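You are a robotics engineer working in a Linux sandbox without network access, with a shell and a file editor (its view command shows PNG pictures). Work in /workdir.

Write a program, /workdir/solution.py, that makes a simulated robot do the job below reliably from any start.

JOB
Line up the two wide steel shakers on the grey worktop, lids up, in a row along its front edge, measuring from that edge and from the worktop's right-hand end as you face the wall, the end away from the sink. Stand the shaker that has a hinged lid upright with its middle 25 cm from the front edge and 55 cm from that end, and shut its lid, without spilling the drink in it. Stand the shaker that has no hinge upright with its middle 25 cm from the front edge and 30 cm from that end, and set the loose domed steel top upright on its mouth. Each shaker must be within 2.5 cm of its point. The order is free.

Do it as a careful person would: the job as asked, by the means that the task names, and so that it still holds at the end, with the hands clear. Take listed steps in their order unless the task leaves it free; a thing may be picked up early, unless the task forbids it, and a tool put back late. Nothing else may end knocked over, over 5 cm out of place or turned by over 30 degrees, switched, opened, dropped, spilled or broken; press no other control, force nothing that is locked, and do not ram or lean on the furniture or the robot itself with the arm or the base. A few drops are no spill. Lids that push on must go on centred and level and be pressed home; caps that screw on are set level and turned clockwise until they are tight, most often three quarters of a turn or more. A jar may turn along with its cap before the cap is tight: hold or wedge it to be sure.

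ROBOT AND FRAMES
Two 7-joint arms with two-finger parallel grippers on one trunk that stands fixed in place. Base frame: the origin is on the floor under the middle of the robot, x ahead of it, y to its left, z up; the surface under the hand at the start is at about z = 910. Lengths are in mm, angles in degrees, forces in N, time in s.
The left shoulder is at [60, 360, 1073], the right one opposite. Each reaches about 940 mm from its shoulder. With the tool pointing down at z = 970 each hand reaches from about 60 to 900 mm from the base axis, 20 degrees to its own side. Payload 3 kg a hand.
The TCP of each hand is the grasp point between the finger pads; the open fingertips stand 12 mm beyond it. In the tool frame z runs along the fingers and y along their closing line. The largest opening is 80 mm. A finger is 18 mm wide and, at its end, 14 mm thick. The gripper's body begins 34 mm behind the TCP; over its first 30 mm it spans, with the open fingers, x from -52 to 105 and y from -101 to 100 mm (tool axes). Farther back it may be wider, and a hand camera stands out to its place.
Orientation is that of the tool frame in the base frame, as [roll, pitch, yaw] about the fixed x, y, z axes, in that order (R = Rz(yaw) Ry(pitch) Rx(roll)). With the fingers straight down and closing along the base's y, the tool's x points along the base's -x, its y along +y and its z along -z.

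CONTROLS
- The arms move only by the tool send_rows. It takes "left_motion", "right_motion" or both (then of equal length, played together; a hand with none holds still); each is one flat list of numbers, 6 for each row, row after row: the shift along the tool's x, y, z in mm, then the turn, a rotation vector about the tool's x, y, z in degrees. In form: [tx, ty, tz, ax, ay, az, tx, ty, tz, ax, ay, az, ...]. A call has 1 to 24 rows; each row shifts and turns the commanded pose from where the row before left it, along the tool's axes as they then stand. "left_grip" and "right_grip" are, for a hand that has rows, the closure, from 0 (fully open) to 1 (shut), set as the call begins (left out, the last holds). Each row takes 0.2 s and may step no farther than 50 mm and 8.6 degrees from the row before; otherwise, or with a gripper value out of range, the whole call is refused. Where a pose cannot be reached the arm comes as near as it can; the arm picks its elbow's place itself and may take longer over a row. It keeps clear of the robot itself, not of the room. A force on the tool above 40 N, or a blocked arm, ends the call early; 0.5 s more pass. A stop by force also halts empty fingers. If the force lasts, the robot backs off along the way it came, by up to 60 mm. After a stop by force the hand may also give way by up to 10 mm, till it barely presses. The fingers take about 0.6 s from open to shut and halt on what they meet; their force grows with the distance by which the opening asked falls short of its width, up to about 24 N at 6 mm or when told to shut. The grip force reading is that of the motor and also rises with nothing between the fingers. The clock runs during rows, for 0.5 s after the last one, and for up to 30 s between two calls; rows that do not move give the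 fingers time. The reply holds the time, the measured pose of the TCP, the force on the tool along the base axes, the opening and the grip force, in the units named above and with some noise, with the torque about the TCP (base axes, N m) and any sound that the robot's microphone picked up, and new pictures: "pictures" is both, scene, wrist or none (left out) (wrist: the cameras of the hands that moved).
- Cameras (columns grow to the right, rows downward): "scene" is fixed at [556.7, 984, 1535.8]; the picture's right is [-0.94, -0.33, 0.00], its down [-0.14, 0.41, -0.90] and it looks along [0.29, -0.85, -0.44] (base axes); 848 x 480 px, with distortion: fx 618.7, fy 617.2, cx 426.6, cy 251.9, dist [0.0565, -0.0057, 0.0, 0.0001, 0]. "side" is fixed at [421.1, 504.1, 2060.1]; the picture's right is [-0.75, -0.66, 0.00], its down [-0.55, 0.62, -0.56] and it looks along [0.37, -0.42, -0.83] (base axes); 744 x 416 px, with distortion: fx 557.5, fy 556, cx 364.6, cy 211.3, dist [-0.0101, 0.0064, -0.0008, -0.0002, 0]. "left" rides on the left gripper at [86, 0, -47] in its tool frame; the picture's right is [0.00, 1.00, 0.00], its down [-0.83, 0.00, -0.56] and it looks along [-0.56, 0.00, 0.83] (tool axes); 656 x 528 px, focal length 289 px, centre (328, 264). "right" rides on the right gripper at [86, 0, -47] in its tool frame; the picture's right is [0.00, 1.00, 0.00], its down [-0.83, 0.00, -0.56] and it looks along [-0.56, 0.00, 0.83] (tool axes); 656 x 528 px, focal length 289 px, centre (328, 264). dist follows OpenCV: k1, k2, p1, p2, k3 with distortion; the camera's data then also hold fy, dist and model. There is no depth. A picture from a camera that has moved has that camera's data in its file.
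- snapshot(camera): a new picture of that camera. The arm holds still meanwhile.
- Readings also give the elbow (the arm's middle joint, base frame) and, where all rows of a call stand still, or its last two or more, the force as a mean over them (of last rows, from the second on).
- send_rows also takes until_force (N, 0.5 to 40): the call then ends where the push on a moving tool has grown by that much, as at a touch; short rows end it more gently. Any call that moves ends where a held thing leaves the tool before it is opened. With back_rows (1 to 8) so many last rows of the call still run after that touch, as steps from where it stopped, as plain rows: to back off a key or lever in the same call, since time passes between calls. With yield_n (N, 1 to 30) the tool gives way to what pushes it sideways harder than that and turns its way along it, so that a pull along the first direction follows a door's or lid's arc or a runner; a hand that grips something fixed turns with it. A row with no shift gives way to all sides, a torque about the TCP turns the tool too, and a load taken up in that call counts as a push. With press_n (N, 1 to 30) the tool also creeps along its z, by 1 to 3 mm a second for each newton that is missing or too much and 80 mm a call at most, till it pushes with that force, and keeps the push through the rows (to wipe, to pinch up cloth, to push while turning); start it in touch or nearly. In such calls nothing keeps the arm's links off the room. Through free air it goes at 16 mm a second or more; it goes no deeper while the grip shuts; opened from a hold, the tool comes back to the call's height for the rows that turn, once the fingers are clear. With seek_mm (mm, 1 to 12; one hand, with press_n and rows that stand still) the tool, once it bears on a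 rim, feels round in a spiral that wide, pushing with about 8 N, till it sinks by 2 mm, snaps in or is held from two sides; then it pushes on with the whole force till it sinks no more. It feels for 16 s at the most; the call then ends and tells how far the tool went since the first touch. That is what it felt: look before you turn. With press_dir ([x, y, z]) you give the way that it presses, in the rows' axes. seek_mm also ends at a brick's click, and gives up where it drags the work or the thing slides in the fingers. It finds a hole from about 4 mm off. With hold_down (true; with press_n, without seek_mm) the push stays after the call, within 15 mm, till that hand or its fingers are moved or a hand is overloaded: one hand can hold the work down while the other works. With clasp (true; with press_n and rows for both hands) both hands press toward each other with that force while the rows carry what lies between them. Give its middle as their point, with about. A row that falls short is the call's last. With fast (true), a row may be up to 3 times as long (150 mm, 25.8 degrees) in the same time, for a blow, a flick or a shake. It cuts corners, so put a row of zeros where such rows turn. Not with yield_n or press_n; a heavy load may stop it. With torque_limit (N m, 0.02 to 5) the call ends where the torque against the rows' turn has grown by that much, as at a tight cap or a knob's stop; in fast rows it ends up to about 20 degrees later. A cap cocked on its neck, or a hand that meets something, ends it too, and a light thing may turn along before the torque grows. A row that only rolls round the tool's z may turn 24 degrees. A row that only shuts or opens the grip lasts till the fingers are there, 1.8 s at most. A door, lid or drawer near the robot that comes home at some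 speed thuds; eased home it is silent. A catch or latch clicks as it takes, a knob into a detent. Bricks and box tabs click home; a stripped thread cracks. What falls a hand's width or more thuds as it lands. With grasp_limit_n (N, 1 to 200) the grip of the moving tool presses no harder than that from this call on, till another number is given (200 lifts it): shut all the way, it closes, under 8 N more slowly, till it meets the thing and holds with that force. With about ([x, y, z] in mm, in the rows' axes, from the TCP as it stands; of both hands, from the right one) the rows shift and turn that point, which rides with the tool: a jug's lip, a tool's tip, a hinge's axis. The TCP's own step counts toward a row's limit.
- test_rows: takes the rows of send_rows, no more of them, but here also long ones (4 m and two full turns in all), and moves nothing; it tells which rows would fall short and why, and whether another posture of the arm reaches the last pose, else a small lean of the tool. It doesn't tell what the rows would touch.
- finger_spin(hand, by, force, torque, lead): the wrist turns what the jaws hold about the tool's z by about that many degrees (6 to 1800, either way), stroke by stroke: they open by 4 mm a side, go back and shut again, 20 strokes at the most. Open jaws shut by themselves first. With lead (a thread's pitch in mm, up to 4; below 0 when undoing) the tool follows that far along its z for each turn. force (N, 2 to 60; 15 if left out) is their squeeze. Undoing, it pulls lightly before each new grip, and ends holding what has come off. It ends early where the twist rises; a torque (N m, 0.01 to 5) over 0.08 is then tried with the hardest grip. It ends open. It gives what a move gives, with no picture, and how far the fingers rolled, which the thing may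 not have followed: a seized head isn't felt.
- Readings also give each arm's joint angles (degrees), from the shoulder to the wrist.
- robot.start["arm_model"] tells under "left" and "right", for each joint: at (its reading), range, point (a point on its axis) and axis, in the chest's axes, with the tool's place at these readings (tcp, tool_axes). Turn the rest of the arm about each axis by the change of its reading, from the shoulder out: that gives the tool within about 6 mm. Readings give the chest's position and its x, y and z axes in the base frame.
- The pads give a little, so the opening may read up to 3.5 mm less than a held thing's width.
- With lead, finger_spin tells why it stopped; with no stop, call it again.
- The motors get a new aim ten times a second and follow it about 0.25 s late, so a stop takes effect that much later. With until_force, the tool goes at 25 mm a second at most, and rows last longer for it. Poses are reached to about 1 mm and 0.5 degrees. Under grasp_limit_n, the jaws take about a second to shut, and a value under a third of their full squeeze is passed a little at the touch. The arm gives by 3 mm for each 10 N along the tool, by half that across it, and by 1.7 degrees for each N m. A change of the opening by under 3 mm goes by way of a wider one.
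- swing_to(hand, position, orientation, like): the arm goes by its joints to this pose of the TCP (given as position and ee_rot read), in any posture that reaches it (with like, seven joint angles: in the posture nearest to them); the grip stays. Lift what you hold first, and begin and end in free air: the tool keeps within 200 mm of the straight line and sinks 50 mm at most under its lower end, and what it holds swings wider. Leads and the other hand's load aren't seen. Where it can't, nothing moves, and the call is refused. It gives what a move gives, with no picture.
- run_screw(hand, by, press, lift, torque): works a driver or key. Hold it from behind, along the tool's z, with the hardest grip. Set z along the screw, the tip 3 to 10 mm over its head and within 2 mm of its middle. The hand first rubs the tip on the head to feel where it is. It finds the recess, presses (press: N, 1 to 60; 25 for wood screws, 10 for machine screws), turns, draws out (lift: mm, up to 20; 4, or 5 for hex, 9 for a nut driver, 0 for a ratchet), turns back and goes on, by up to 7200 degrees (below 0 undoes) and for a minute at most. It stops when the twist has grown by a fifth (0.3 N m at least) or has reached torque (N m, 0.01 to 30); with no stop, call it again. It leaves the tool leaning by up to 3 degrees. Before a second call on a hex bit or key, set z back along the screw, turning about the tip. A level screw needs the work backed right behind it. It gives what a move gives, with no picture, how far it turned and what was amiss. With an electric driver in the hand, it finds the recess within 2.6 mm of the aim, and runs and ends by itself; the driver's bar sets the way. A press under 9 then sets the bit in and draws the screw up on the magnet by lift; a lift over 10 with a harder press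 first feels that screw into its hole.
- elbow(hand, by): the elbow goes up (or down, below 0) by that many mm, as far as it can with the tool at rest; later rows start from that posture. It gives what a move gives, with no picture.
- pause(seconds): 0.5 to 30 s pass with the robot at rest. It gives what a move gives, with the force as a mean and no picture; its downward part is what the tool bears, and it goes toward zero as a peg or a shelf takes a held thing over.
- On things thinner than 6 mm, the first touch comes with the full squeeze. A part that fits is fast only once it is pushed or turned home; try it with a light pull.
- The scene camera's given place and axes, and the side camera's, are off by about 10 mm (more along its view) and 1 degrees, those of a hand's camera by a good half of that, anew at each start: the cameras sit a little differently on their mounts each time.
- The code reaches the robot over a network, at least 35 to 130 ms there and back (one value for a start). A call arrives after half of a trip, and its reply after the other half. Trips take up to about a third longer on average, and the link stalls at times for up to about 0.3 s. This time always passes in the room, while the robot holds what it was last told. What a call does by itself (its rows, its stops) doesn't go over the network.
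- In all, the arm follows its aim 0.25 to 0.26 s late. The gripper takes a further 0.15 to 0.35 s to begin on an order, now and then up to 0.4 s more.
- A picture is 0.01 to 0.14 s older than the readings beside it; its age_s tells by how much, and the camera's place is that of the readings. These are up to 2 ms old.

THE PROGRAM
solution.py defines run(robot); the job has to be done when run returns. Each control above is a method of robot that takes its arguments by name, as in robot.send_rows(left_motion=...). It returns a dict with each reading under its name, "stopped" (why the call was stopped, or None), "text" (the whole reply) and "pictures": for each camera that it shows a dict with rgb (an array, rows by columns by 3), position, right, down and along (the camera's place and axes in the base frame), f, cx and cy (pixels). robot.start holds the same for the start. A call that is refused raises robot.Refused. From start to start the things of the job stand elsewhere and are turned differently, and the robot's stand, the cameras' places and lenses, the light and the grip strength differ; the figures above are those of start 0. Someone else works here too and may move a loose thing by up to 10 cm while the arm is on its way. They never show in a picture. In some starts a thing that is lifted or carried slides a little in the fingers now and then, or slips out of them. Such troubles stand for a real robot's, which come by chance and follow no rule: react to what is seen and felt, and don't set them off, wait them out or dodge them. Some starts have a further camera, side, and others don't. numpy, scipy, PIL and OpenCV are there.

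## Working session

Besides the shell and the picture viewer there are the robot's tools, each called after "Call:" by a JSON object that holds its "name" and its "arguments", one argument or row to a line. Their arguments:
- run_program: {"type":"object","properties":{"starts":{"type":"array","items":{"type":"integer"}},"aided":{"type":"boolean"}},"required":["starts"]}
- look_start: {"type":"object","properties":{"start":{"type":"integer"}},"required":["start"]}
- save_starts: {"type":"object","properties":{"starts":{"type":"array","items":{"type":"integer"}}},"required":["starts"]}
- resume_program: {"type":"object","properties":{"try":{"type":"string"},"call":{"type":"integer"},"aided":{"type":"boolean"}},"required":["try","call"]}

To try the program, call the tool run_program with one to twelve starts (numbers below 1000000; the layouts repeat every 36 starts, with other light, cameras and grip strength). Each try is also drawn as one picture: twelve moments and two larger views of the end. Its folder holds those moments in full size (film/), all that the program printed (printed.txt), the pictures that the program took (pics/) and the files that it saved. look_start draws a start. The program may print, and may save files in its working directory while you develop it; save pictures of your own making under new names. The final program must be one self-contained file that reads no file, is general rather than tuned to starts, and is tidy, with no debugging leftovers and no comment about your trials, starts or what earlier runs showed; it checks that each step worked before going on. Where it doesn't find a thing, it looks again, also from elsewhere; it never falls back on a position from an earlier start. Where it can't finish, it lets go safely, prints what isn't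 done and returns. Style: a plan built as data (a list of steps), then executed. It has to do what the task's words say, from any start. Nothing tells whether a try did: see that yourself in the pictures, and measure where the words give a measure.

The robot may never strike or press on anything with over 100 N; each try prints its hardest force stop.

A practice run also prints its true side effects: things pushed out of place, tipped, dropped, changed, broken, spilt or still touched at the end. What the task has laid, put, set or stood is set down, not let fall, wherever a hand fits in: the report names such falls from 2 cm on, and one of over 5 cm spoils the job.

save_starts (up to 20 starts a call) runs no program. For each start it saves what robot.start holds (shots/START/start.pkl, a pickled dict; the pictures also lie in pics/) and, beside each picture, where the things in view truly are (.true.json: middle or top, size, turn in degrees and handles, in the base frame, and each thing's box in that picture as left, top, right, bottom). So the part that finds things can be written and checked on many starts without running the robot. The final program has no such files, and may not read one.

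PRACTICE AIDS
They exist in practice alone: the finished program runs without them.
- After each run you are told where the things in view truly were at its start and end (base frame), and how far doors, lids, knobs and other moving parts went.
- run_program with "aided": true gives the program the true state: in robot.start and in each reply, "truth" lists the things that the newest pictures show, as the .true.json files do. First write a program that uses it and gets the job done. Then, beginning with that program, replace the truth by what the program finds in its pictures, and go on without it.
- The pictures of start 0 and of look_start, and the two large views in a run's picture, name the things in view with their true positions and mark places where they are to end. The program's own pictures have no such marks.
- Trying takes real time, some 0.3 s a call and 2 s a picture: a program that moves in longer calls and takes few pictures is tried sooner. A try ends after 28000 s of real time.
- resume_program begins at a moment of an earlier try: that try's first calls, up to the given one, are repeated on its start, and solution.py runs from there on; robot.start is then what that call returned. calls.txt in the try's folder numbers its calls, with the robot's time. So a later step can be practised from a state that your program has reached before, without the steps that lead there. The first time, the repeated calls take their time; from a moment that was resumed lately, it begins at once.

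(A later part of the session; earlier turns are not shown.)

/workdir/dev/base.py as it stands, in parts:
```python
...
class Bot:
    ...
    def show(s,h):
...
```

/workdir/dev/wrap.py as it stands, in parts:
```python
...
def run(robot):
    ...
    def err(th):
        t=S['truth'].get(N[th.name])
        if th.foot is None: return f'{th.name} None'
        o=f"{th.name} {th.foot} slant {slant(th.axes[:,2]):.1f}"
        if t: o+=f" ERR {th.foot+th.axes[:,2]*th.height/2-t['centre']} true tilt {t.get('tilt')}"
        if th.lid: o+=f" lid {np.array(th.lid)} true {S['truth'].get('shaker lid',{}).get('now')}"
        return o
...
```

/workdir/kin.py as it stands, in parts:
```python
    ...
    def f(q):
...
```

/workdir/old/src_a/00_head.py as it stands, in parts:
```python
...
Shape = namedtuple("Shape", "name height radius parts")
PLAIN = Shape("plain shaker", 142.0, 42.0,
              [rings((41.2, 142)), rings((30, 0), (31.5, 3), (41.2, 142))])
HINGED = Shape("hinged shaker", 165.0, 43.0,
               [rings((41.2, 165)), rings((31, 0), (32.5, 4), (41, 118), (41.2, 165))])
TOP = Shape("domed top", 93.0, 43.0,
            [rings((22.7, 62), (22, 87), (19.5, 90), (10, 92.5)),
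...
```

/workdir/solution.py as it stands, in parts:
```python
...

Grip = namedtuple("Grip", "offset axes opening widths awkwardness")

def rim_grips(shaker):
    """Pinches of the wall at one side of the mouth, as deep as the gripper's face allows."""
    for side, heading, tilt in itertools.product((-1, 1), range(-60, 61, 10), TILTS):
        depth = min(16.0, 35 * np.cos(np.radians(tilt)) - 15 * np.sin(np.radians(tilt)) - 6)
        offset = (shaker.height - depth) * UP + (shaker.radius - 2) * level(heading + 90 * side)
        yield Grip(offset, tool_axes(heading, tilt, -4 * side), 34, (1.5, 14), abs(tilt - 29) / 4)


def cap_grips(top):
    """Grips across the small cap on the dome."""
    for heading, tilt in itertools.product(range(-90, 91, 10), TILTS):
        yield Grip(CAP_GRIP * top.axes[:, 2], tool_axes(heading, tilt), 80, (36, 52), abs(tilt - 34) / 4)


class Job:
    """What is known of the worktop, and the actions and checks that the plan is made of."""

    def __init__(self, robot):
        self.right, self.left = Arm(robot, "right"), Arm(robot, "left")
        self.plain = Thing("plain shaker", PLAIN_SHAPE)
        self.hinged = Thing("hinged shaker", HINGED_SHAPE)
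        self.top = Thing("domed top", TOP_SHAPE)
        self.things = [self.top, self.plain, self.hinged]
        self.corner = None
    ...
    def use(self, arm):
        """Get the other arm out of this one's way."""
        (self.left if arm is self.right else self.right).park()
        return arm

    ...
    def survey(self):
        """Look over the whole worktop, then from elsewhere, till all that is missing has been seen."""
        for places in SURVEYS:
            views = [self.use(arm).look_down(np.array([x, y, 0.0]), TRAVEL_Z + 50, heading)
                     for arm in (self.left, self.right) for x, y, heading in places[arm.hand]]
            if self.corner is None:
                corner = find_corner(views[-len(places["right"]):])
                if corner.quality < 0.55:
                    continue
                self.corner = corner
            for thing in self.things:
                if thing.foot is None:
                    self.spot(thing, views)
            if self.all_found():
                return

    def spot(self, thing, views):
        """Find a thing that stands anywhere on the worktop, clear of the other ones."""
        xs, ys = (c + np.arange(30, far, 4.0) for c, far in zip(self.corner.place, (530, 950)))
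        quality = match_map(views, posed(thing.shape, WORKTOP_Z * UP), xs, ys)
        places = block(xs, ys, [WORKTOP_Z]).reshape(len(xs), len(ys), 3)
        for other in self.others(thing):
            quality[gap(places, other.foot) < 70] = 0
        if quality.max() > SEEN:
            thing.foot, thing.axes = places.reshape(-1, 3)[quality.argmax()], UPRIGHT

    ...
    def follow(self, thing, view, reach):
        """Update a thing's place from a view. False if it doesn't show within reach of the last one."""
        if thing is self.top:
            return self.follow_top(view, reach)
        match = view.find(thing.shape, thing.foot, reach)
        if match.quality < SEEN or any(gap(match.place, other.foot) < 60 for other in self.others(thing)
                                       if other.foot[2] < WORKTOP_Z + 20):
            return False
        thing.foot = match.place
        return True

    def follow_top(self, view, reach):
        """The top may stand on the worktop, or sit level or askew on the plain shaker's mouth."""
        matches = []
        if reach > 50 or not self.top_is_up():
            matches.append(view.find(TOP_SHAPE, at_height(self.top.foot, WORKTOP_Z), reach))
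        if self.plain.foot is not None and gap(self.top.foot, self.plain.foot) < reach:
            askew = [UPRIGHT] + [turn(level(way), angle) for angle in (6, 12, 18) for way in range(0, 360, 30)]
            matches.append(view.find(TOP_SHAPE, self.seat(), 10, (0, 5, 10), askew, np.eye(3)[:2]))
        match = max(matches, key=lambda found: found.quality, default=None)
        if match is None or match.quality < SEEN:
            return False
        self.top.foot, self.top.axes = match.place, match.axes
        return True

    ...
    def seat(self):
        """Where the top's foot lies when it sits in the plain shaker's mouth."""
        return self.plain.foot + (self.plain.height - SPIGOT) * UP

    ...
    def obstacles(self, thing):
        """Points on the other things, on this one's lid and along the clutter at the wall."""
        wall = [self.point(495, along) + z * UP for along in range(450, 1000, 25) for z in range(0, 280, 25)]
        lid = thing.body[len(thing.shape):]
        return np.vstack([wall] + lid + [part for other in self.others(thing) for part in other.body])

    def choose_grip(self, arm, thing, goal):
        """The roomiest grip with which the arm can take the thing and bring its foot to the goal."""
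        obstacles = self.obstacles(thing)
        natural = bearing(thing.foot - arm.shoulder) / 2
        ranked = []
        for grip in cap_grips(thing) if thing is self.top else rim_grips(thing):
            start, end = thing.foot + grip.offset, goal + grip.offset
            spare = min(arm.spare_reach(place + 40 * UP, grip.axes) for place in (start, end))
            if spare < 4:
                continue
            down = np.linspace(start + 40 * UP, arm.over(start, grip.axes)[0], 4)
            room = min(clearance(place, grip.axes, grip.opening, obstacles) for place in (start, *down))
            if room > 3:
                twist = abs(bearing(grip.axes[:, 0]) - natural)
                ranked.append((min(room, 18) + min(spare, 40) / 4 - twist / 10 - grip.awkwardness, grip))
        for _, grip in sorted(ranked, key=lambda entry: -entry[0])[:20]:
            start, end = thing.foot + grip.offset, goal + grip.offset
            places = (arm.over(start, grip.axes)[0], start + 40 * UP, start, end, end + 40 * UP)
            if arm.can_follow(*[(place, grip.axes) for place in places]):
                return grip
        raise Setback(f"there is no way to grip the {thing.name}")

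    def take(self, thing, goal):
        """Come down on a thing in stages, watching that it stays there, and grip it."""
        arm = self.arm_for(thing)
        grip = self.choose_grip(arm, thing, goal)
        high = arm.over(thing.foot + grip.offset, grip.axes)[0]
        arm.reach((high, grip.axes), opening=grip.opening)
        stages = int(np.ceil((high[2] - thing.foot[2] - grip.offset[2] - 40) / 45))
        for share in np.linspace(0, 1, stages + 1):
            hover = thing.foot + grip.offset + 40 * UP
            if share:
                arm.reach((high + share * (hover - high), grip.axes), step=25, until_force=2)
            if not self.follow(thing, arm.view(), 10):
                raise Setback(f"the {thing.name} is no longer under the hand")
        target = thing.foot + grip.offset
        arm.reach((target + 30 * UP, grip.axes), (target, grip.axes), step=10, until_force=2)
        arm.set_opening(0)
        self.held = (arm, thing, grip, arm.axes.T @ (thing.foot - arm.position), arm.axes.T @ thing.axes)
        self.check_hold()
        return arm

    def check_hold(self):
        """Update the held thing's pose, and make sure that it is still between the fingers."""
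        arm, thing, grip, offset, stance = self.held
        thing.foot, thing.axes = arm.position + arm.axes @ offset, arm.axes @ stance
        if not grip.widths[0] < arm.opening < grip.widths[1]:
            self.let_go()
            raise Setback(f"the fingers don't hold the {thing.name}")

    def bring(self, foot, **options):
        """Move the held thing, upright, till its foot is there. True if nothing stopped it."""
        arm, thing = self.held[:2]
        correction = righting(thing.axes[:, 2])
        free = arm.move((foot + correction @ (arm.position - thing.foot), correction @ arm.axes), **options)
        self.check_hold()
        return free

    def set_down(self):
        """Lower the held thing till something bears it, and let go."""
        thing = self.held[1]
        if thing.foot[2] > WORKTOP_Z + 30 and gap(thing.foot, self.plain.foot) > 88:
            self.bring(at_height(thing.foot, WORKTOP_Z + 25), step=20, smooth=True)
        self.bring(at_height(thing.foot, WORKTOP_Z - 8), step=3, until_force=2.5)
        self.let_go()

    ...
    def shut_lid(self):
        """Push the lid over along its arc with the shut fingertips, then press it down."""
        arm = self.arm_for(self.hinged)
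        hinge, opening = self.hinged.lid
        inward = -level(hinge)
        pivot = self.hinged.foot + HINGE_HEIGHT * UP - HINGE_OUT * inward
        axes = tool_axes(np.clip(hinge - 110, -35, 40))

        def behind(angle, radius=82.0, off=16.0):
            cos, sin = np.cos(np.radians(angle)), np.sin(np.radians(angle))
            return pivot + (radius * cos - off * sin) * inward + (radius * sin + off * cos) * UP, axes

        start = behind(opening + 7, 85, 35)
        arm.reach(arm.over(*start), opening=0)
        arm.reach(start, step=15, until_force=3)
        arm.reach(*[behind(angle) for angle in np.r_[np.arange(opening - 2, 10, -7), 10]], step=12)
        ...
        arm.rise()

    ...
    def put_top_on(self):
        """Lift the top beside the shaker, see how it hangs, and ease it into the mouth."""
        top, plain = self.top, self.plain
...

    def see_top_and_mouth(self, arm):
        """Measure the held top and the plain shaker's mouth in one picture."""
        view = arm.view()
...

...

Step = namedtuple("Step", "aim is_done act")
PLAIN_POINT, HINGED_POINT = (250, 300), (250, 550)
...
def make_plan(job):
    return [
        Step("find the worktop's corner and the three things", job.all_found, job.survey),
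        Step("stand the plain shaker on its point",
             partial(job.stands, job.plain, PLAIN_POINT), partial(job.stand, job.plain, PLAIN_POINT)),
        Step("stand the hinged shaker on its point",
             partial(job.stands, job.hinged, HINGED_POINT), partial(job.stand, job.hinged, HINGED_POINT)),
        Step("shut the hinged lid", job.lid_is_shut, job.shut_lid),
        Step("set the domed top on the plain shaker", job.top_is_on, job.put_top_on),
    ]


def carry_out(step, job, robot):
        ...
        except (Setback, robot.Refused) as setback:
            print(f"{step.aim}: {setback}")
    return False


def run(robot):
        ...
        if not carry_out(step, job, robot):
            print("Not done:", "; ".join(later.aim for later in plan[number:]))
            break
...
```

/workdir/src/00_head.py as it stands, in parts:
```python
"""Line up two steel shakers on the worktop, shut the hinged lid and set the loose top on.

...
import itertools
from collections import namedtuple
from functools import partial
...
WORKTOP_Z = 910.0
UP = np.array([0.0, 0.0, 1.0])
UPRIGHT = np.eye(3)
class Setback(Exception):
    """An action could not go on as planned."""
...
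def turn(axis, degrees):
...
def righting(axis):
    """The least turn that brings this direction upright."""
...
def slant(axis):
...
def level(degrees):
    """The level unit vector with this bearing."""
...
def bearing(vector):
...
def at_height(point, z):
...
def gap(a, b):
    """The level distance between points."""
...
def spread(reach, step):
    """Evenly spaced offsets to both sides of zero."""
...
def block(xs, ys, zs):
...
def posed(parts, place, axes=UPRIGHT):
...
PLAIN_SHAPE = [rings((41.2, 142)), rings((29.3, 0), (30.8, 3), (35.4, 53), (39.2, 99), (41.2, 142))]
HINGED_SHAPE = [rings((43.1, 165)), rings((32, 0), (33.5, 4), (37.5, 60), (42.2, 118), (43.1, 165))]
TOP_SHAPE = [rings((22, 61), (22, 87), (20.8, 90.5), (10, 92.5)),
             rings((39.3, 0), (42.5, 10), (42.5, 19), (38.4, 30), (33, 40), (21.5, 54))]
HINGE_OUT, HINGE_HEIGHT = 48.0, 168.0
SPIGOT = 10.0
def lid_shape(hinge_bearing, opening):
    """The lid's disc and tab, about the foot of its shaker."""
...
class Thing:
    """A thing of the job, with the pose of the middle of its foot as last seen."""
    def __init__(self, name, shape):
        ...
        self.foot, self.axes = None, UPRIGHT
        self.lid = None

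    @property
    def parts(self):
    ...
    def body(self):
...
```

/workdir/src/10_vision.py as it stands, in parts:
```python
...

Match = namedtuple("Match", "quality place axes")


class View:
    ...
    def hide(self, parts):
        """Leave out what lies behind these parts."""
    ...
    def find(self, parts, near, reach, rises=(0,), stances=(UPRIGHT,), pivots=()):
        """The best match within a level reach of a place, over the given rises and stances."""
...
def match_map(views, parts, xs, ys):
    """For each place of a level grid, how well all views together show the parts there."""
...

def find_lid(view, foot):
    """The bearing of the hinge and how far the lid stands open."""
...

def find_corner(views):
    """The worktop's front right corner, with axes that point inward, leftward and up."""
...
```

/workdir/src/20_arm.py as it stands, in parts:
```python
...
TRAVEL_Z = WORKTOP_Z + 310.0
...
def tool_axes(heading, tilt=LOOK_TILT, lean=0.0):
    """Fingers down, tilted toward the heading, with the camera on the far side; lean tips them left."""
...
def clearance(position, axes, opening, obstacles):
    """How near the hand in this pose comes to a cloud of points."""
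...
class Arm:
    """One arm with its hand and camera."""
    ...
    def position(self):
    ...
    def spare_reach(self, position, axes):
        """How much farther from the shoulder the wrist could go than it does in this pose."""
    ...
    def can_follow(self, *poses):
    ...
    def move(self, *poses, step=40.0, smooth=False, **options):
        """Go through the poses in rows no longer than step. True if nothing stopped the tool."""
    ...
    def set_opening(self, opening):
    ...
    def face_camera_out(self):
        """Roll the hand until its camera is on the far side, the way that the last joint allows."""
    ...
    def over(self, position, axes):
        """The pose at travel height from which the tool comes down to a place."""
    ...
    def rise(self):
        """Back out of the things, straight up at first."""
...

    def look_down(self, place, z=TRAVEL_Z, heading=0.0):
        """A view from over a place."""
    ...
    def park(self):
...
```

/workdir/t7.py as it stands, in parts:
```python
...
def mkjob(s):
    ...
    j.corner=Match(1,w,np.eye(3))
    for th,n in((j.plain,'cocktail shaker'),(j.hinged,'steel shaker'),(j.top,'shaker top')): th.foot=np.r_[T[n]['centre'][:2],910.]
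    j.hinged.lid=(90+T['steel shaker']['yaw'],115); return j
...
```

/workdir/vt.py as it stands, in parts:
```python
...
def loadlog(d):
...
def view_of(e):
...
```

View /workdir/pics/z.png

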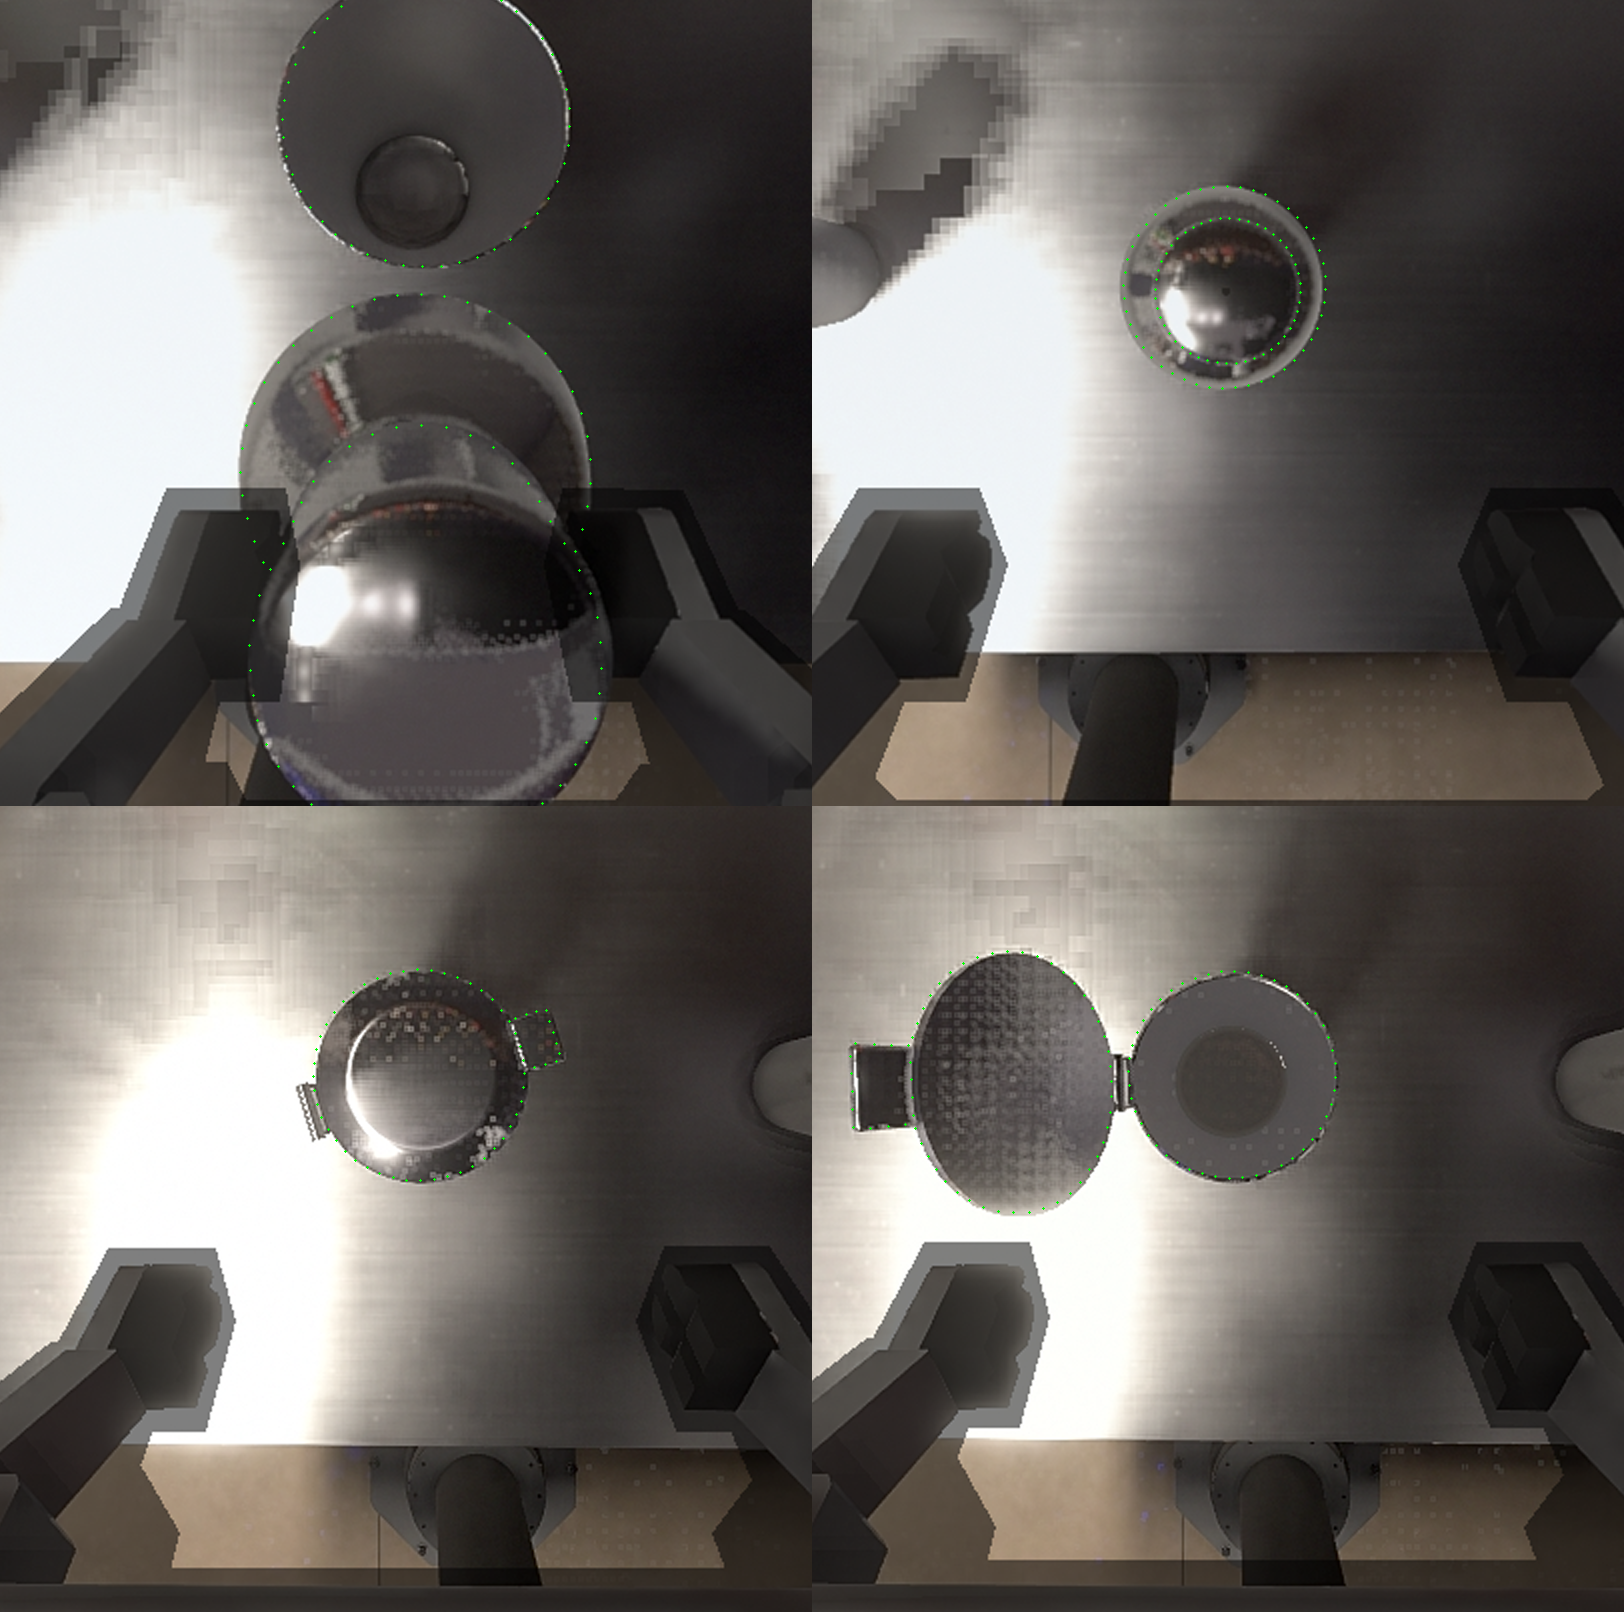

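```bash
cd /workdir && python3 - <<'E'
s=open('src/10_vision.py').read()
a=s.index('def find_lid'); b=s.index('def find_corner')
s=s[:a]+'''def find_raised_lid(view, foot):
    """The bearing of the hinge and how far the lid stands open, or None if no raised lid shows."""
    def match(pose):
        return view.match(posed(lid_shape(*pose), foot))

    rough = sorted(itertools.product(range(-180, 180, 5), (50, 62, 74, 86, 100, 108, 114, 120)), key=match)
    best = max(((hinge + a, min(opening + b, 120)) for hinge, opening in rough[-3:]
                for a in spread(3, 1.5) for b in spread(6, 2)), key=match)
    return best if match(best) > SEEN else None


'''+s[b:]
s=s.replace('Match = namedtuple("Match", "quality place axes")','Match = namedtuple("Match", "quality place axes")\nSEEN = 0.42')
open('src/10_vision.py','w').write(s)
s=open('src/00_head.py').read()
s=s.replace("        self.lid = None\n","        self.lid = None\n        self.fresh = False\n")
s=s.replace("from collections import namedtuple","from collections import Counter, namedtuple")
open('src/00_head.py','w').write(s)
E
cat > src/30_job.py <<'E'


# ---------------------------------------------------------------------------- the job

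LIFT = 10.0
HOVER = 24.0
CAP_GRIP = 75.0
TILTS = (20, 27, 34, 41, 48, 55)
SURVEYS = [{"right": [(680, -380, 0), (740, -120, 0)], "left": [(780, 120, 0), (800, 320, 0)]},
           {"right": [(600, -500, -20), (800, -400, 20), (800, -150, 20)],
            "left": [(640, 0, -20), (820, 200, -20), (780, 430, 15)]}]

Grip = namedtuple("Grip", "offset axes opening widths awkwardness")
Hold = namedtuple("Hold", "arm thing grip offset stance")


def rim_grips(shaker):
    """Pinches of the wall at one side of the mouth, as deep as the gripper's face allows."""
    for side, heading, tilt in itertools.product((-1, 1), range(-60, 71, 5), TILTS):
        depth = min(16.0, 35 * np.cos(np.radians(tilt)) - 15 * np.sin(np.radians(tilt)) - 6)
        offset = (shaker.height - depth) * UP + (shaker.radius - 2) * level(heading + 90 * side)
        yield Grip(offset, tool_axes(heading, tilt, -4 * side), 34, (1.5, 14), abs(tilt - 29) / 3)


def cap_grips(top):
    """Grips across the small cap on the dome."""
    for heading, tilt in itertools.product(range(-90, 91, 10), TILTS):
        yield Grip(CAP_GRIP * top.axes[:, 2], tool_axes(heading, tilt), 80, (36, 52), abs(tilt - 34) / 3)


class Job:
    """What is known of the worktop, and the actions and checks that the plan is made of."""

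    def __init__(self, robot):
        self.right, self.left = Arm(robot, "right"), Arm(robot, "left")
        self.plain = Thing("plain shaker", PLAIN_SHAPE)
        self.hinged = Thing("hinged shaker", HINGED_SHAPE)
        self.top = Thing("domed top", TOP_SHAPE)
        self.things = [self.top, self.plain, self.hinged]
        self.corner = None
        self.hold = None
        self.lid_pushed = self.lid_pressed = self.looked_over = False

    def point(self, from_front, from_end):
        return self.corner.place + self.corner.axes @ [from_front, from_end, 0]

    def seat(self):
        """Where the top's foot lies when it sits in the plain shaker's mouth."""
        return self.plain.foot + (self.plain.height - SPIGOT) * UP

    def top_is_up(self):
        return self.top.foot is not None and self.top.foot[2] > WORKTOP_Z + 60

    def others(self, thing):
        return [other for other in self.things if other is not thing and other.foot is not None]

    def use(self, arm):
        """Get the other arm out of this one's way."""
        (self.left if arm is self.right else self.right).park()
        return arm

    def arm_for(self, thing):
        return self.use(self.left if thing is self.hinged else self.right)

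    # ------------------------------------------------------------------------ finding things

    def survey(self):
        """Look over the whole worktop, then from elsewhere, till all that is missing has been seen."""
        for places in SURVEYS:
            views = [self.use(arm).look_down(np.array([x, y, 0.0]), TRAVEL_Z + 50, heading)
                     for arm in (self.left, self.right) for x, y, heading in places[arm.hand]]
            if self.corner is None:
                corner = find_corner(views[-len(places["right"]):])
                if corner.quality < 0.55:
                    continue
                self.corner = corner
            for thing in self.things:
                if thing.foot is None:
                    self.spot(thing, views)
            if self.all_found():
                return

    def spot(self, thing, views):
        """Find a thing that stands anywhere on the worktop, clear of the other ones."""
        xs, ys = (c + np.arange(30, far, 4.0) for c, far in zip(self.corner.place, (530, 950)))
        quality = match_map(views, posed(thing.shape, WORKTOP_Z * UP), xs, ys).ravel()
        places = block(xs, ys, [WORKTOP_Z])
        for other in self.others(thing):
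            quality[gap(places, other.foot) < 70] = 0
        if quality.max() > SEEN:
            thing.foot, thing.axes = places[quality.argmax()], UPRIGHT

    def sight(self, thing):
        """Unless its pose is fresh, look at a thing from above, and from elsewhere if it doesn't show."""
        for z, heading, reach in ((TRAVEL_Z, 0, 130), (TRAVEL_Z + 50, 25, 180)):
            if not thing.fresh:
                view = self.arm_for(thing).look_down(thing.foot, z, heading)
                thing.fresh = self.follow(thing, view, 20) or self.follow(thing, view, reach)
                if thing.fresh and thing is self.hinged:
                    thing.fresh = self.follow_lid(view)
        if not thing.fresh:
            thing.foot = None
            raise Setback(f"the {thing.name} is not where it was")

    def follow(self, thing, view, reach, with_lid=False):
        """Update a thing's place from a view. False if it doesn't show within reach of the last one."""
        if thing is self.top:
            return self.follow_top(view, reach)
        match = view.find(thing.parts if with_lid else thing.shape, thing.foot, reach)
        taken = [other.foot for other in self.others(thing) if other is not self.top]
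        if match.quality < SEEN or any(gap(match.place, foot) < 60 for foot in taken):
            return False
        thing.foot = match.place
        return True

    def follow_lid(self, view):
        """The lid is either seen raised, or has been pushed down."""
        raised = find_raised_lid(view, self.hinged.foot)
        if raised:
            self.hinged.lid, self.lid_pushed, self.lid_pressed = raised, False, False
        return bool(raised) or self.lid_pushed

    def follow_top(self, view, reach):
        """The top may stand on the worktop, or sit level or askew on the plain shaker's mouth."""
        matches = [view.find(TOP_SHAPE, at_height(self.top.foot, WORKTOP_Z), reach)]
        if gap(self.top.foot, self.plain.foot) < reach + 10:
            askew = [UPRIGHT] + [turn(level(way), angle) for angle in (6, 12, 18) for way in range(0, 360, 30)]
            matches.append(view.find(TOP_SHAPE, self.seat(), 10, (0, 5, 10), askew, np.eye(3)[:2]))
        match = max(matches, key=lambda found: found.quality)
        if match.quality < SEEN:
            return False
        self.top.foot, self.top.axes = match.place, match.axes
        return True

    def see_top_and_mouth(self):
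        """Measure the held top and the plain shaker's mouth in one picture."""
        arm, top = self.hold.arm, self.top
        view = arm.view()
        across = arm.axes[:, 1]
        swung = [turn(across, angle) @ top.axes for angle in spread(12, 4)]
        firm = view.find(TOP_SHAPE, top.foot, 4, stances=[top.axes])
        slid = view.find(TOP_SHAPE, top.foot, 14, spread(12, 3), swung, [across])
        match = slid if slid.quality > firm.quality + 0.1 else firm
        if match.quality < SEEN:
            return False
        top.foot, top.axes = match.place, match.axes
        self.note_hold(arm, top, self.hold.grip)
        view.hide(top.body)
        return self.follow(self.plain, view, 15)

    # ------------------------------------------------------------------------ handling things

    def disturb(self, place):
        """Whatever stands near a place where a hand works has to be looked at again."""
        self.looked_over = False
        for thing in self.things:
            thing.fresh = thing.fresh and gap(thing.foot, place) > 200

    def obstacles(self, thing):
        """Points on the other things, on this one's lid and along the clutter at the wall."""
        wall = [self.point(495, along) + z * UP for along in range(450, 1000, 25) for z in range(0, 280, 25)]
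        lid = thing.body[len(thing.shape):]
        return np.vstack([wall] + lid + [part for other in self.others(thing) for part in other.body])

    def choose_grip(self, arm, thing, goal):
        """The roomiest grip with which the arm can take the thing and bring its foot to the goal."""
        obstacles = self.obstacles(thing)
        natural = bearing(thing.foot - arm.shoulder) / 2
        ranked = []
        for grip in cap_grips(thing) if thing is self.top else rim_grips(thing):
            start, end = thing.foot + grip.offset, goal + grip.offset
            hover = at_height(start, thing.foot[2] + thing.height + HOVER)
            spare = min(arm.spare_reach(place, grip.axes) for place in (hover, end + 25 * UP))
            if spare < 4:
                continue
            way_down = [*np.linspace(arm.over(hover, grip.axes)[0], hover, 4), start]
            room = min(clearance(place, grip.axes, grip.opening, obstacles) for place in way_down)
            if room > 3:
                twist = abs(bearing(grip.axes[:, 0]) - natural)
                merit = min(room, 14) + min(spare, 30) / 4 - twist / 10 - grip.awkwardness
                ranked.append((merit, grip, [way_down[0], hover, start, end, end + 25 * UP]))
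        for _, grip, places in sorted(ranked, key=lambda entry: -entry[0])[:25]:
            if arm.can_follow(*[(place, grip.axes) for place in places]):
                return grip
        raise Setback(f"there is no way to grip the {thing.name}")

    def take(self, thing, goal):
        """Come down on a thing, watching that it stays there, and grip it."""
        self.disturb(thing.foot)
        arm = self.arm_for(thing)
        grip = self.choose_grip(arm, thing, goal)
        hover = at_height(thing.foot + grip.offset, thing.foot[2] + thing.height + HOVER)
        high = arm.over(hover, grip.axes)[0]
        arm.reach((high, grip.axes), opening=grip.opening)
        summit = np.vstack(thing.body)[:, 2].max()
        for above in np.arange(0, summit + HOVER + 1 - hover[2], 40)[::-1]:
            stage = hover + (high - hover) * above / (high[2] - hover[2])
            arm.reach((stage, grip.axes), step=25, until_force=2)
            if not self.follow(thing, arm.view(), 8, with_lid=True):
                raise Setback(f"the {thing.name} is no longer under the hand")
        target = thing.foot + grip.offset
        arm.reach((at_height(target, hover[2] - 5), grip.axes), (target, grip.axes), step=10, until_force=2)
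        arm.set_opening(0)
        self.note_hold(arm, thing, grip)
        self.check_hold()

    def note_hold(self, arm, thing, grip):
        self.hold = Hold(arm, thing, grip, arm.axes.T @ (thing.foot - arm.position), arm.axes.T @ thing.axes)

    def check_hold(self):
        """Update the held thing's pose, and make sure that it is still between the fingers."""
        arm, thing, grip, offset, stance = self.hold
        thing.foot, thing.axes = arm.position + arm.axes @ offset, arm.axes @ stance
        if not grip.widths[0] < arm.opening < grip.widths[1]:
            self.let_go()
            raise Setback(f"the fingers don't hold the {thing.name}")

    def bring(self, foot, **options):
        """Move the held thing, upright, till its foot is there. True if nothing stopped it."""
        arm, thing = self.hold[:2]
        correction = righting(thing.axes[:, 2])
        free = arm.move((foot + correction @ (arm.position - thing.foot), correction @ arm.axes), **options)
        self.check_hold()
        return free

    def set_down(self):
        """Lower the held thing till something bears it, and let go."""
        self.bring(at_height(self.hold.thing.foot, WORKTOP_Z - 8), step=3, until_force=2.5)
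        self.let_go()

    def let_go(self):
        arm, thing, grip = self.hold[:3]
        self.hold = None
        thing.foot, thing.axes = at_height(thing.foot, WORKTOP_Z), UPRIGHT
        self.disturb(thing.foot)
        arm.set_opening(grip.opening)
        arm.rise()

    def carry(self, thing, goal):
        """Move a thing to a place on the worktop, lifting it no more than it takes."""
        self.take(thing, goal)
        self.put(goal, LIFT + SPIGOT * (thing is self.top and self.top_is_up()))

    def put(self, goal, lift):
        thing = self.hold.thing
        if self.bring(thing.foot + lift * UP, step=5):
            self.bring(at_height(goal, thing.foot[2]), step=15, smooth=True)
        self.set_down()

    def get_clear(self):
        """Put down whatever is held and take the hands out from among the things."""
        if self.hold:
            self.set_down()
        for arm in (self.left, self.right):
            arm.rise()

    # ------------------------------------------------------------------------ steps and their checks

    def all_found(self):
        return self.corner is not None and all(thing.foot is not None for thing in self.things)

    def way_is_clear(self, point):
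        """The plain shaker is on its point already, or can get there without meeting the top."""
        if self.stands(self.plain, point):
            return True
        return gap(np.linspace(self.plain.foot, self.point(*point), 20), self.top.foot).min() > 95

    def spare_place(self):
        """A free place for the top, near its shaker."""
        places = [self.point(*point) for point in ((250, 135), (110, 200), (390, 200))]
        return max(places, key=lambda place: min(160, gap(place, self.plain.foot)))

    def put_top_aside(self):
        self.carry(self.top, self.spare_place())

    def stands(self, shaker, point):
        """Whether a shaker is on its point. An open one, which can be gripped again, has to be well on it."""
        if shaker is self.plain:
            self.sight(self.top)
            covered = self.top_is_up()
            if covered:
                shaker.foot = at_height(self.top.foot, WORKTOP_Z)
        else:
            covered = self.lid_pushed
        if not (covered and shaker is self.plain):
            self.sight(shaker)
        return gap(shaker.foot, self.point(*point)) < (21 if covered else 10)

    def stand(self, shaker, point):
        if shaker is self.hinged and self.lid_pushed:
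            raise Setback("its lid is down, so that its rim can't be gripped")
        self.carry(shaker, self.point(*point))

    def lid_is_shut(self):
        self.sight(self.hinged)
        return self.lid_pressed

    def shut_lid(self):
        """Push the lid over along its arc with the shut fingertips, then press it down."""
        shaker = self.hinged
        self.disturb(shaker.foot)
        arm = self.arm_for(shaker)
        hinge, opening = shaker.lid
        inward = -level(hinge)
        axes = tool_axes(np.clip(hinge - 110, -35, 40))

        def behind(angle, radius=82.0, off=16.0):
            cos, sin = np.cos(np.radians(angle)), np.sin(np.radians(angle))
            across, up = radius * cos - off * sin - HINGE_OUT, radius * sin + off * cos + HINGE_HEIGHT
            return shaker.foot + across * inward + up * UP, axes

        start = behind(opening + 7, 85, 35)
        arm.reach(arm.over(*start), opening=0)
        arm.reach(start, step=15, until_force=2)
        if not self.follow(shaker, arm.view(), 8, with_lid=True):
            raise Setback(f"the {shaker.name} is no longer by the hand")
        shaker.lid, self.lid_pushed = (hinge, 0.0), True
        arm.reach(*[behind(angle) for angle in np.r_[np.arange(opening - 2, 12, -7), 12]], step=12)
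        touched = not arm.move(behind(0, 70, 4), step=2, until_force=8)
        self.lid_pressed = touched and arm.position[2] < behind(0, 70, 30)[0][2]
        arm.rise()

    def top_is_on(self):
        self.sight(self.top)
        return self.top_is_up() and slant(self.top.axes[:, 2]) < 4

    def put_top_on(self):
        """Lift the top beside the shaker, see how it hangs, and ease it into the mouth."""
        top = self.top
        self.take(top, self.seat())
        over_rim = self.seat()[2] + SPIGOT + 7
        self.bring(at_height(top.foot, max(over_rim, top.foot[2] + 15)), step=25, smooth=True)
        for _ in range(4):
            beside = self.plain.foot - 92 * level(bearing(self.hold.arm.axes[:, 0]))
            self.bring(at_height(beside, over_rim), step=20, smooth=True)
            if not self.see_top_and_mouth():
                break
            self.bring(self.seat() + (SPIGOT + 4) * UP, step=20, smooth=True)
            self.bring(self.seat() - 6 * UP, step=2, until_force=3)
            if top.foot[2] < self.seat()[2] + SPIGOT / 2:
                self.let_go()
                return
            self.bring(at_height(top.foot, over_rim + 3), step=5)
        self.put(self.spare_place(), 0)

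    def look_over(self):
        """Have all things looked at anew by the checks of the other steps."""
        for thing in self.things:
            thing.fresh = False
        self.looked_over = True


# ---------------------------------------------------------------------------- the plan

Step = namedtuple("Step", "aim is_done act")
PLAIN_POINT, HINGED_POINT = (250, 300), (250, 550)
ATTEMPTS = 8


def make_plan(job):
    return [
        Step("find the worktop's corner and the three things", job.all_found, job.survey),
        Step("have the domed top out of the plain shaker's way",
             partial(job.way_is_clear, PLAIN_POINT), job.put_top_aside),
        Step("stand the plain shaker on its point",
             partial(job.stands, job.plain, PLAIN_POINT), partial(job.stand, job.plain, PLAIN_POINT)),
        Step("stand the hinged shaker on its point",
             partial(job.stands, job.hinged, HINGED_POINT), partial(job.stand, job.hinged, HINGED_POINT)),
        Step("shut the hinged lid", job.lid_is_shut, job.shut_lid),
        Step("set the domed top on the plain shaker", job.top_is_on, job.put_top_on),
        Step("see that it all still holds", lambda: job.looked_over, job.look_over),
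    ]


def execute(plan, job, robot):
    """Act on the first step whose check fails, over and over. Returns the steps that are left undone."""
    attempts = Counter()
    while True:
        step = plan[0]
        try:
            job.get_clear()
            for step in plan:
                if not step.is_done():
                    break
            else:
                return []
            if attempts[step.aim] < ATTEMPTS:
                step.act()
        except (Setback, robot.Refused) as setback:
            print(f"{step.aim}: {setback}")
        attempts[step.aim] += 1
        if attempts[step.aim] > ATTEMPTS:
            return plan[plan.index(step):]


def run(robot):
    job = Job(robot)
    for arm in (job.left, job.right):
        arm.face_camera_out()
    for step in execute(make_plan(job), job, robot):
        print("Not done:", step.aim)
    job.get_clear()
    for arm in (job.left, job.right):
        arm.park()
E
cat > t8.py <<'E'
from t7 import *
from collections import Counter
for s in range(36):
    j=mkjob(s); o=f'{s:2d}'
    for th,arm,goal in((j.plain,j.right,j.point(250,300)),(j.hinged,j.left,j.point(250,550)),(j.top,j.right,None)):
        if goal is None: goal=j.seat()
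        t=time.time()
        try:
            g=j.choose_grip(arm,th,goal); ob=j.obstacles(th); st=th.foot+g.offset
            o+=f' | {th.foot[:2]} h{bearing(g.axes[:,0]):4.0f} t{slant(-g.axes[:,2]):3.0f} side {np.sign(g.offset[1]):2.0f} room {clearance(st,g.axes,g.opening,ob):3.0f} spare {arm.spare_reach(st,g.axes):3.0f}'
        except Setback as e: o+=' | NONE'
        th.foot=goal
    print(o)
for d in('runs/011_start0','runs/011_start12'):
    for e in loadlog(d):
        if e['hand']=='left' and e['tag']=='look_down' and e['tcp'][2]<1230:
            v=view_of(e); f=v.find(HINGED_SHAPE,np.r_[e['T']['steel shaker']['centre'][:2],910],10)
            SEEN=-1; l=find_raised_lid(v,f.place); print(round(f.quality,2),l,round(v.match(posed(lid_shape(*l),f.place)),2),e['T']['shaker lid']['now'],e['T']['steel shaker']['yaw']); SEEN=.42
E
sed -i 's/^for d in(.runs/import vt\nfor d in('"'"'runs/; s/SEEN=-1/vt.SEEN=-1/' t8.py; python3 t8.py
```

```text
 0 | [ 717. -120.] h  12 t 27 side  1 room  99 spare 165 | [867. 150.] h  19 t 55 side -1 room  16 spare  38 | [ 763. -369.] h  20 t 34 side  0 room  23 spare 194
 1 | [729. -86.] h  12 t 27 side  1 room  99 spare 139 | [875. 200.] h  21 t 48 side -1 room  13 spare  38 | [ 738. -345.] h   0 t 34 side  0 room  25 spare 225
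 2 | [ 802. -112.] h   8 t 27 side -1 room  99 spare 102 | [901. 149.] h   4 t 55 side -1 room  13 spare  36 | [ 849. -397.] h  20 t 34 side  0 room  18 spare 106
 3 | [837. -25.] h  13 t 27 side -1 room  99 spare  39 | [927. 250.] h  14 t 55 side -1 room  12 spare  24 | [ 855. -302.] h  10 t 34 side  0 room  20 spare 106
 4 | [747. -74.] h  12 t 27 side  1 room  99 spare 118 | [862. 200.] h  26 t 48 side -1 room  17 spare  39 | [ 746. -361.] h   0 t 34 side  0 room  31 spare 217
 5 | [808. -18.] h  12 t 27 side  1 room  99 spare  39 | [880. 269.] h  21 t 48 side -1 room  13 spare  53 | [ 804. -280.] h  10 t 34 side  0 room  19 spare 155
 6 | [ 816. -135.] h   8 t 27 side -1 room  86 spare  94 | [904. 143.] h  14 t 55 side -1 room  11 spare  12 | [ 816. -370.] h  40 t 34 side  0 room  18 spare 122
 7 | [779. -88.] h  12 t 27 side  1 room  99 spare  96 | [881. 181.] h  19 t 55 side -1 room  17 spare  37 | [ 786. -335.] h  20 t 34 side  0 room  15 spare 172
 8 | [715. -88.] h  12 t 27 side  1 room  99 spare 152 | [811. 200.] h  27 t 41 side -1 room  13 spare  73 | [ 762. -309.] h  20 t 34 side  0 room  20 spare 196
 9 | [845. -76.] h   8 t 27 side -1 room  99 spare  51 | [926. 200.] h  14 t 55 side -1 room  12 spare  11 | [ 876. -357.] h   0 t 34 side  0 room  14 spare  88
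10 | [740. -57.] h  12 t 27 side  1 room  99 spare 116 | [828. 196.] h  31 t 48 side -1 room  14 spare  57 | [ 769. -316.] h  20 t 34 side  0 room  17 spare 189
11 | [732. -20.] h  13 t 27 side -1 room  99 spare 133 | [882. 250.] h  26 t 48 side -1 room  17 spare  36 | [ 761. -269.] h  20 t 34 side  0 room  24 spare 194
12 | [830. -32.] h  13 t 27 side -1 room  99 spare  48 | [943. 250.] h  14 t 55 side -1 room  12 spare   8 | [ 885. -310.] h   0 t 34 side  0 room  17 spare  77
13 | [755. -68.] h  12 t 27 side  1 room  99 spare 108 | [886. 200.] h  19 t 55 side -1 room  16 spare  38 | [ 750. -317.] h  10 t 34 side  0 room  17 spare 211
14 | [820. -89.] h   8 t 27 side -1 room  85 spare  79 | [902. 200.] h  14 t 55 side -1 room  12 spare  34 | [ 841. -320.] h  30 t 34 side  0 room  18 spare 111
15 | [844. -39.] h  13 t 27 side -1 room  85 spare  37 | [936. 250.] h  14 t 55 side -1 room  12 spare  15 | [ 823. -269.] h  20 t 34 side  0 room  15 spare 133
16 | [770. -20.] h  13 t 27 side -1 room  92 spare  99 | NONE | [ 797. -261.] h  40 t 34 side  0 room  24 spare 144
17 | [819. -70.] h  12 t 27 side  1 room  99 spare  53 | [897. 205.] h  16 t 48 side -1 room  14 spare  29 | [ 831. -319.] h  50 t 34 side  0 room  25 spare  98
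18 | [736. -20.] h  13 t 27 side -1 room  99 spare 129 | [883. 265.] h  29 t 55 side -1 room  15 spare  38 | [ 778. -281.] h  20 t 34 side  0 room  17 spare 178
19 | [ 839. -133.] h   8 t 27 side -1 room  97 spare  72 | NONE | [ 835. -382.] h  20 t 34 side  0 room  14 spare 121
20 | [770. -85.] h  12 t 27 side  1 room  99 spare 103 | [862. 200.] h  26 t 48 side -1 room  17 spare  39 | [ 729. -331.] h   0 t 34 side  0 room  24 spare 234
21 | [758. -37.] h  12 t 27 side  1 room  99 spare  91 | [922. 250.] h  14 t 55 side -1 room  12 spare  28 | [ 802. -300.] h   0 t 34 side  0 room  19 spare 159
22 | [ 741. -119.] h   8 t 27 side -1 room  99 spare 162 | [881. 150.] h  14 t 55 side -1 room  12 spare  36 | [ 761. -400.] h   0 t 34 side  0 room  15 spare 201
23 | [768. -86.] h  12 t 27 side  1 room  99 spare 105 | [915. 203.] h  19 t 55 side -1 room  12 spare  12 | [ 788. -348.] h  20 t 34 side  0 room  23 spare 170
24 | [719. -32.] h  13 t 27 side -1 room  99 spare 150 | [884. 250.] h  26 t 48 side -1 room  17 spare  34 | [ 761. -288.] h  10 t 34 side  0 room  18 spare 199
25 | [767. -68.] h  12 t 27 side  1 room  99 spare  98 | [890. 200.] h  19 t 55 side -1 room  16 spare  35 | [ 776. -321.] h  20 t 34 side  0 room  14 spare 182
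26 | [801. -63.] h  12 t 27 side  1 room  99 spare  66 | [897. 200.] h  19 t 55 side -1 room  16 spare  28 | [ 848. -358.] h   0 t 34 side  0 room  15 spare 116
27 | [ 770. -130.] h   8 t 27 side -1 room  91 spare 137 | [860. 150.] h  19 t 55 side -1 room  16 spare  44 | [ 757. -371.] h  20 t 34 side  0 room  28 spare 200
28 | [761. -62.] h  12 t 27 side  1 room  99 spare 100 | [854. 200.] h  27 t 41 side -1 room  13 spare  34 | [ 734. -350.] h   0 t 34 side  0 room  30 spare 229
29 | [769. -30.] h  12 t 27 side  1 room  99 spare  78 | [899. 250.] h  21 t 48 side -1 room  13 spare  30 | [ 771. -289.] h  20 t 34 side  0 room  27 spare 186
30 | [ 795. -138.] h   8 t 27 side -1 room  79 spare 115 | NONE | [ 814. -361.] h  20 t 34 side  0 room  19 spare 144
31 | [ 744. -111.] h  12 t 27 side  1 room  99 spare 137 | [878. 150.] h  19 t 55 side -1 room  16 spare  28 | [ 747. -376.] h  10 t 34 side  0 room  22 spare 214
32 | [748. -20.] h  13 t 27 side -1 room  93 spare 119 | [898. 250.] h  21 t 48 side -1 room  13 spare  31 | [ 769. -263.] h  20 t 34 side  0 room  16 spare 186
33 | [758. -85.] h  12 t 27 side  1 room  99 spare 114 | [859. 192.] h  22 t 41 side -1 room  15 spare  37 | [ 792. -343.] h  20 t 34 side  0 room  18 spare 166
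34 | [797. -18.] h  12 t 27 side  1 room  99 spare  48 | [900. 252.] h  21 t 48 side -1 room  14 spare  29 | [ 823. -267.] h  50 t 34 side  0 room  28 spare 107
35 | [803. -72.] h  12 t 27 side  1 room  99 spare  68 | [892. 200.] h  19 t 55 side -1 room  16 spare  33 | [ 785. -309.] h  30 t 34 side  0 room  17 spare 166
0.75 (np.float64(90.0), np.float64(114.0)) 0.88 115.2 0.0
0.81 (np.float64(90.0), np.float64(116.0)) 0.89 115.6 0.0
0.79 (np.float64(90.0), np.float64(116.0)) 0.84 115.6 0.0
0.49 (np.float64(92.0), np.float64(72.0)) 0.27 -0.0 -2.0
0.77 (np.float64(90.0), np.float64(114.0)) 0.87 115.2 0.0
0.75 (np.float64(92.0), np.float64(116.0)) 0.88 115.9 3.0
0.77 (np.float64(92.0), np.float64(116.0)) 0.86 115.9 3.0
0.76 (np.float64(107.0), np.float64(120.0)) 0.86 120.0 18.0
0.6 (np.float64(103.0), np.float64(74.0)) 0.24 -0.0 17.0
```

```bash
cd /workdir && python3 - <<'E'
s=open('src/30_job.py').read()
a=s.index('    def obstacles(self'); b=s.index('    def take(self')
s=s[:a]+'''    def obstacles(self, thing):
        """Points on the other things and along the clutter at the wall."""
        wall = [self.point(500, along) + z * UP for along in range(450, 1000, 25) for z in range(0, 280, 25)]
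        return np.vstack(wall + [part for other in self.others(thing) for part in other.body])

    def choose_grip(self, arm, thing, goal):
        """The roomiest grip with which the arm can take the thing and bring its foot to the goal."""
        fixed = near = self.obstacles(thing)
        if thing.lid:
            near = np.vstack([fixed, *posed(lid_shape(*thing.lid), thing.foot + LID_GIVE * level(thing.lid[0]))])
        natural = bearing(thing.foot - arm.shoulder) / 2
        ranked = []
        for grip in cap_grips(thing) if thing is self.top else rim_grips(thing):
            start, end = thing.foot + grip.offset, goal + grip.offset
            hover = at_height(start, thing.foot[2] + thing.height + HOVER)
            spare = min(arm.spare_reach(place, grip.axes) for place in (hover, end + 25 * UP))
            if spare < 2:
                continue
            way_down = [*np.linspace(arm.over(hover, grip.axes)[0], hover, 4), start]
            room = min(clearance(end, grip.axes, grip.opening, fixed),
                       *(clearance(place, grip.axes, grip.opening, near) for place in way_down))
            if room > 1:
                twist = abs(bearing(grip.axes[:, 0]) - natural)
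                merit = min(room, 15) + min(spare, 24) / 4 - twist / 10 - grip.awkwardness
                ranked.append((merit, grip, [way_down[0], hover, start, end, end + 25 * UP]))
        for _, grip, places in sorted(ranked, key=lambda entry: -entry[0])[:25]:
            if arm.can_follow(*[(place, grip.axes) for place in places]):
                return grip
        raise Setback(f"there is no way to grip the {thing.name}")

'''+s[b:]
s=s.replace("HOVER = 24.0\n","HOVER = 24.0\nLID_GIVE = 6.0\n").replace("np.sin(np.radians(tilt)) - 6)","np.sin(np.radians(tilt)) - 4)").replace("TILTS = (20, 27, 34, 41, 48, 55)","TILTS = (20, 27, 34, 41, 48, 55, 62)")
s=s.replace("thing.fresh = self.follow(thing, view, 20) or self.follow(thing, view, reach)","thing.fresh = self.follow(thing, view, 20, self.lid_pushed) or self.follow(thing, view, reach)")
open('src/30_job.py','w').write(s)
E
cat > t8.py <<'E'
from t7 import *
def show(j,th,arm,goal):
    try:
        g=j.choose_grip(arm,th,goal); ob=np.vstack([j.obstacles(th)]+th.body[2:]); st=th.foot+g.offset
        return f' | {th.foot[:2].astype(int)} h{bearing(g.axes[:,0]):4.0f} t{slant(-g.axes[:,2]):3.0f} s{np.sign(g.offset[1]):2.0f} room {clearance(st,g.axes,g.opening,ob):3.0f} sp {arm.spare_reach(st,g.axes):3.0f}'
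    except Setback as e: return f' | {th.foot[:2].astype(int)} NONE'
for s in (0,1,3,6,8,9,12,16,19,23,30):
    j=mkjob(s); o=f'{s:2d}'; j.plain.foot=j.point(250,300); f=j.hinged.foot
    for d in ([0,0,0],[50,0,0],[0,-90,0]):
        j.hinged.foot=f+d; t=time.time(); o+=show(j,j.hinged,j.left,j.point(250,550))
    print(o,round(time.time()-t,1))
E
python3 t8.py
```

```text
 0 | [867 150] h  16 t 48 s-1 room   9 sp  38 | [917 150] h   8 t 62 s-1 room   9 sp  21 | [867  60] h   8 t 62 s-1 room   9 sp  29 0.8
 1 | [875 200] h  22 t 41 s-1 room   9 sp  25 | [925 200] h   8 t 62 s-1 room   9 sp  29 | [875 110] h  14 t 55 s-1 room  11 sp  25 0.9
 3 | [927 250] h  14 t 55 s-1 room  11 sp  24 | [977 250] h  -2 t 62 s-1 room   0 sp   4 | [927 160] h   8 t 62 s-1 room   9 sp  15 0.6
 6 | [904 143] h   8 t 62 s-1 room   8 sp  31 | [954 143] NONE | [904  53] h  -2 t 62 s-1 room   0 sp  12 0.4
 8 | [811 200] h  22 t 41 s-1 room   9 sp  84 | [861 200] h  22 t 41 s-1 room   9 sp  38 | [811 110] h  22 t 41 s-1 room   9 sp  48 1.8
 9 | [926 200] h   8 t 62 s-1 room   9 sp  29 | [976 200] NONE | [926 110] h   3 t 62 s-1 room   4 sp   7 0.5
12 | [943 250] h   8 t 62 s-1 room   9 sp  25 | [993 250] NONE | [943 160] h   3 t 62 s-1 room   4 sp   8 0.4
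16 | [936 256] h  23 t 62 s-1 room   8 sp   6 | [986 256] NONE | [936 166] NONE 0.5
19 | [938 150] h   3 t 62 s-1 room   4 sp  10 | [988 150] NONE | [938  60] NONE 0.2
23 | [915 203] h  13 t 62 s-1 room  10 sp  31 | [965 203] h  -2 t 62 s-1 room   0 sp   6 | [915 113] h   8 t 62 s-1 room   5 sp   9 0.8
30 | [930 157] h -28 t 34 s-1 room   0 sp  11 | [980 157] NONE | [930  67] NONE 0.4
```

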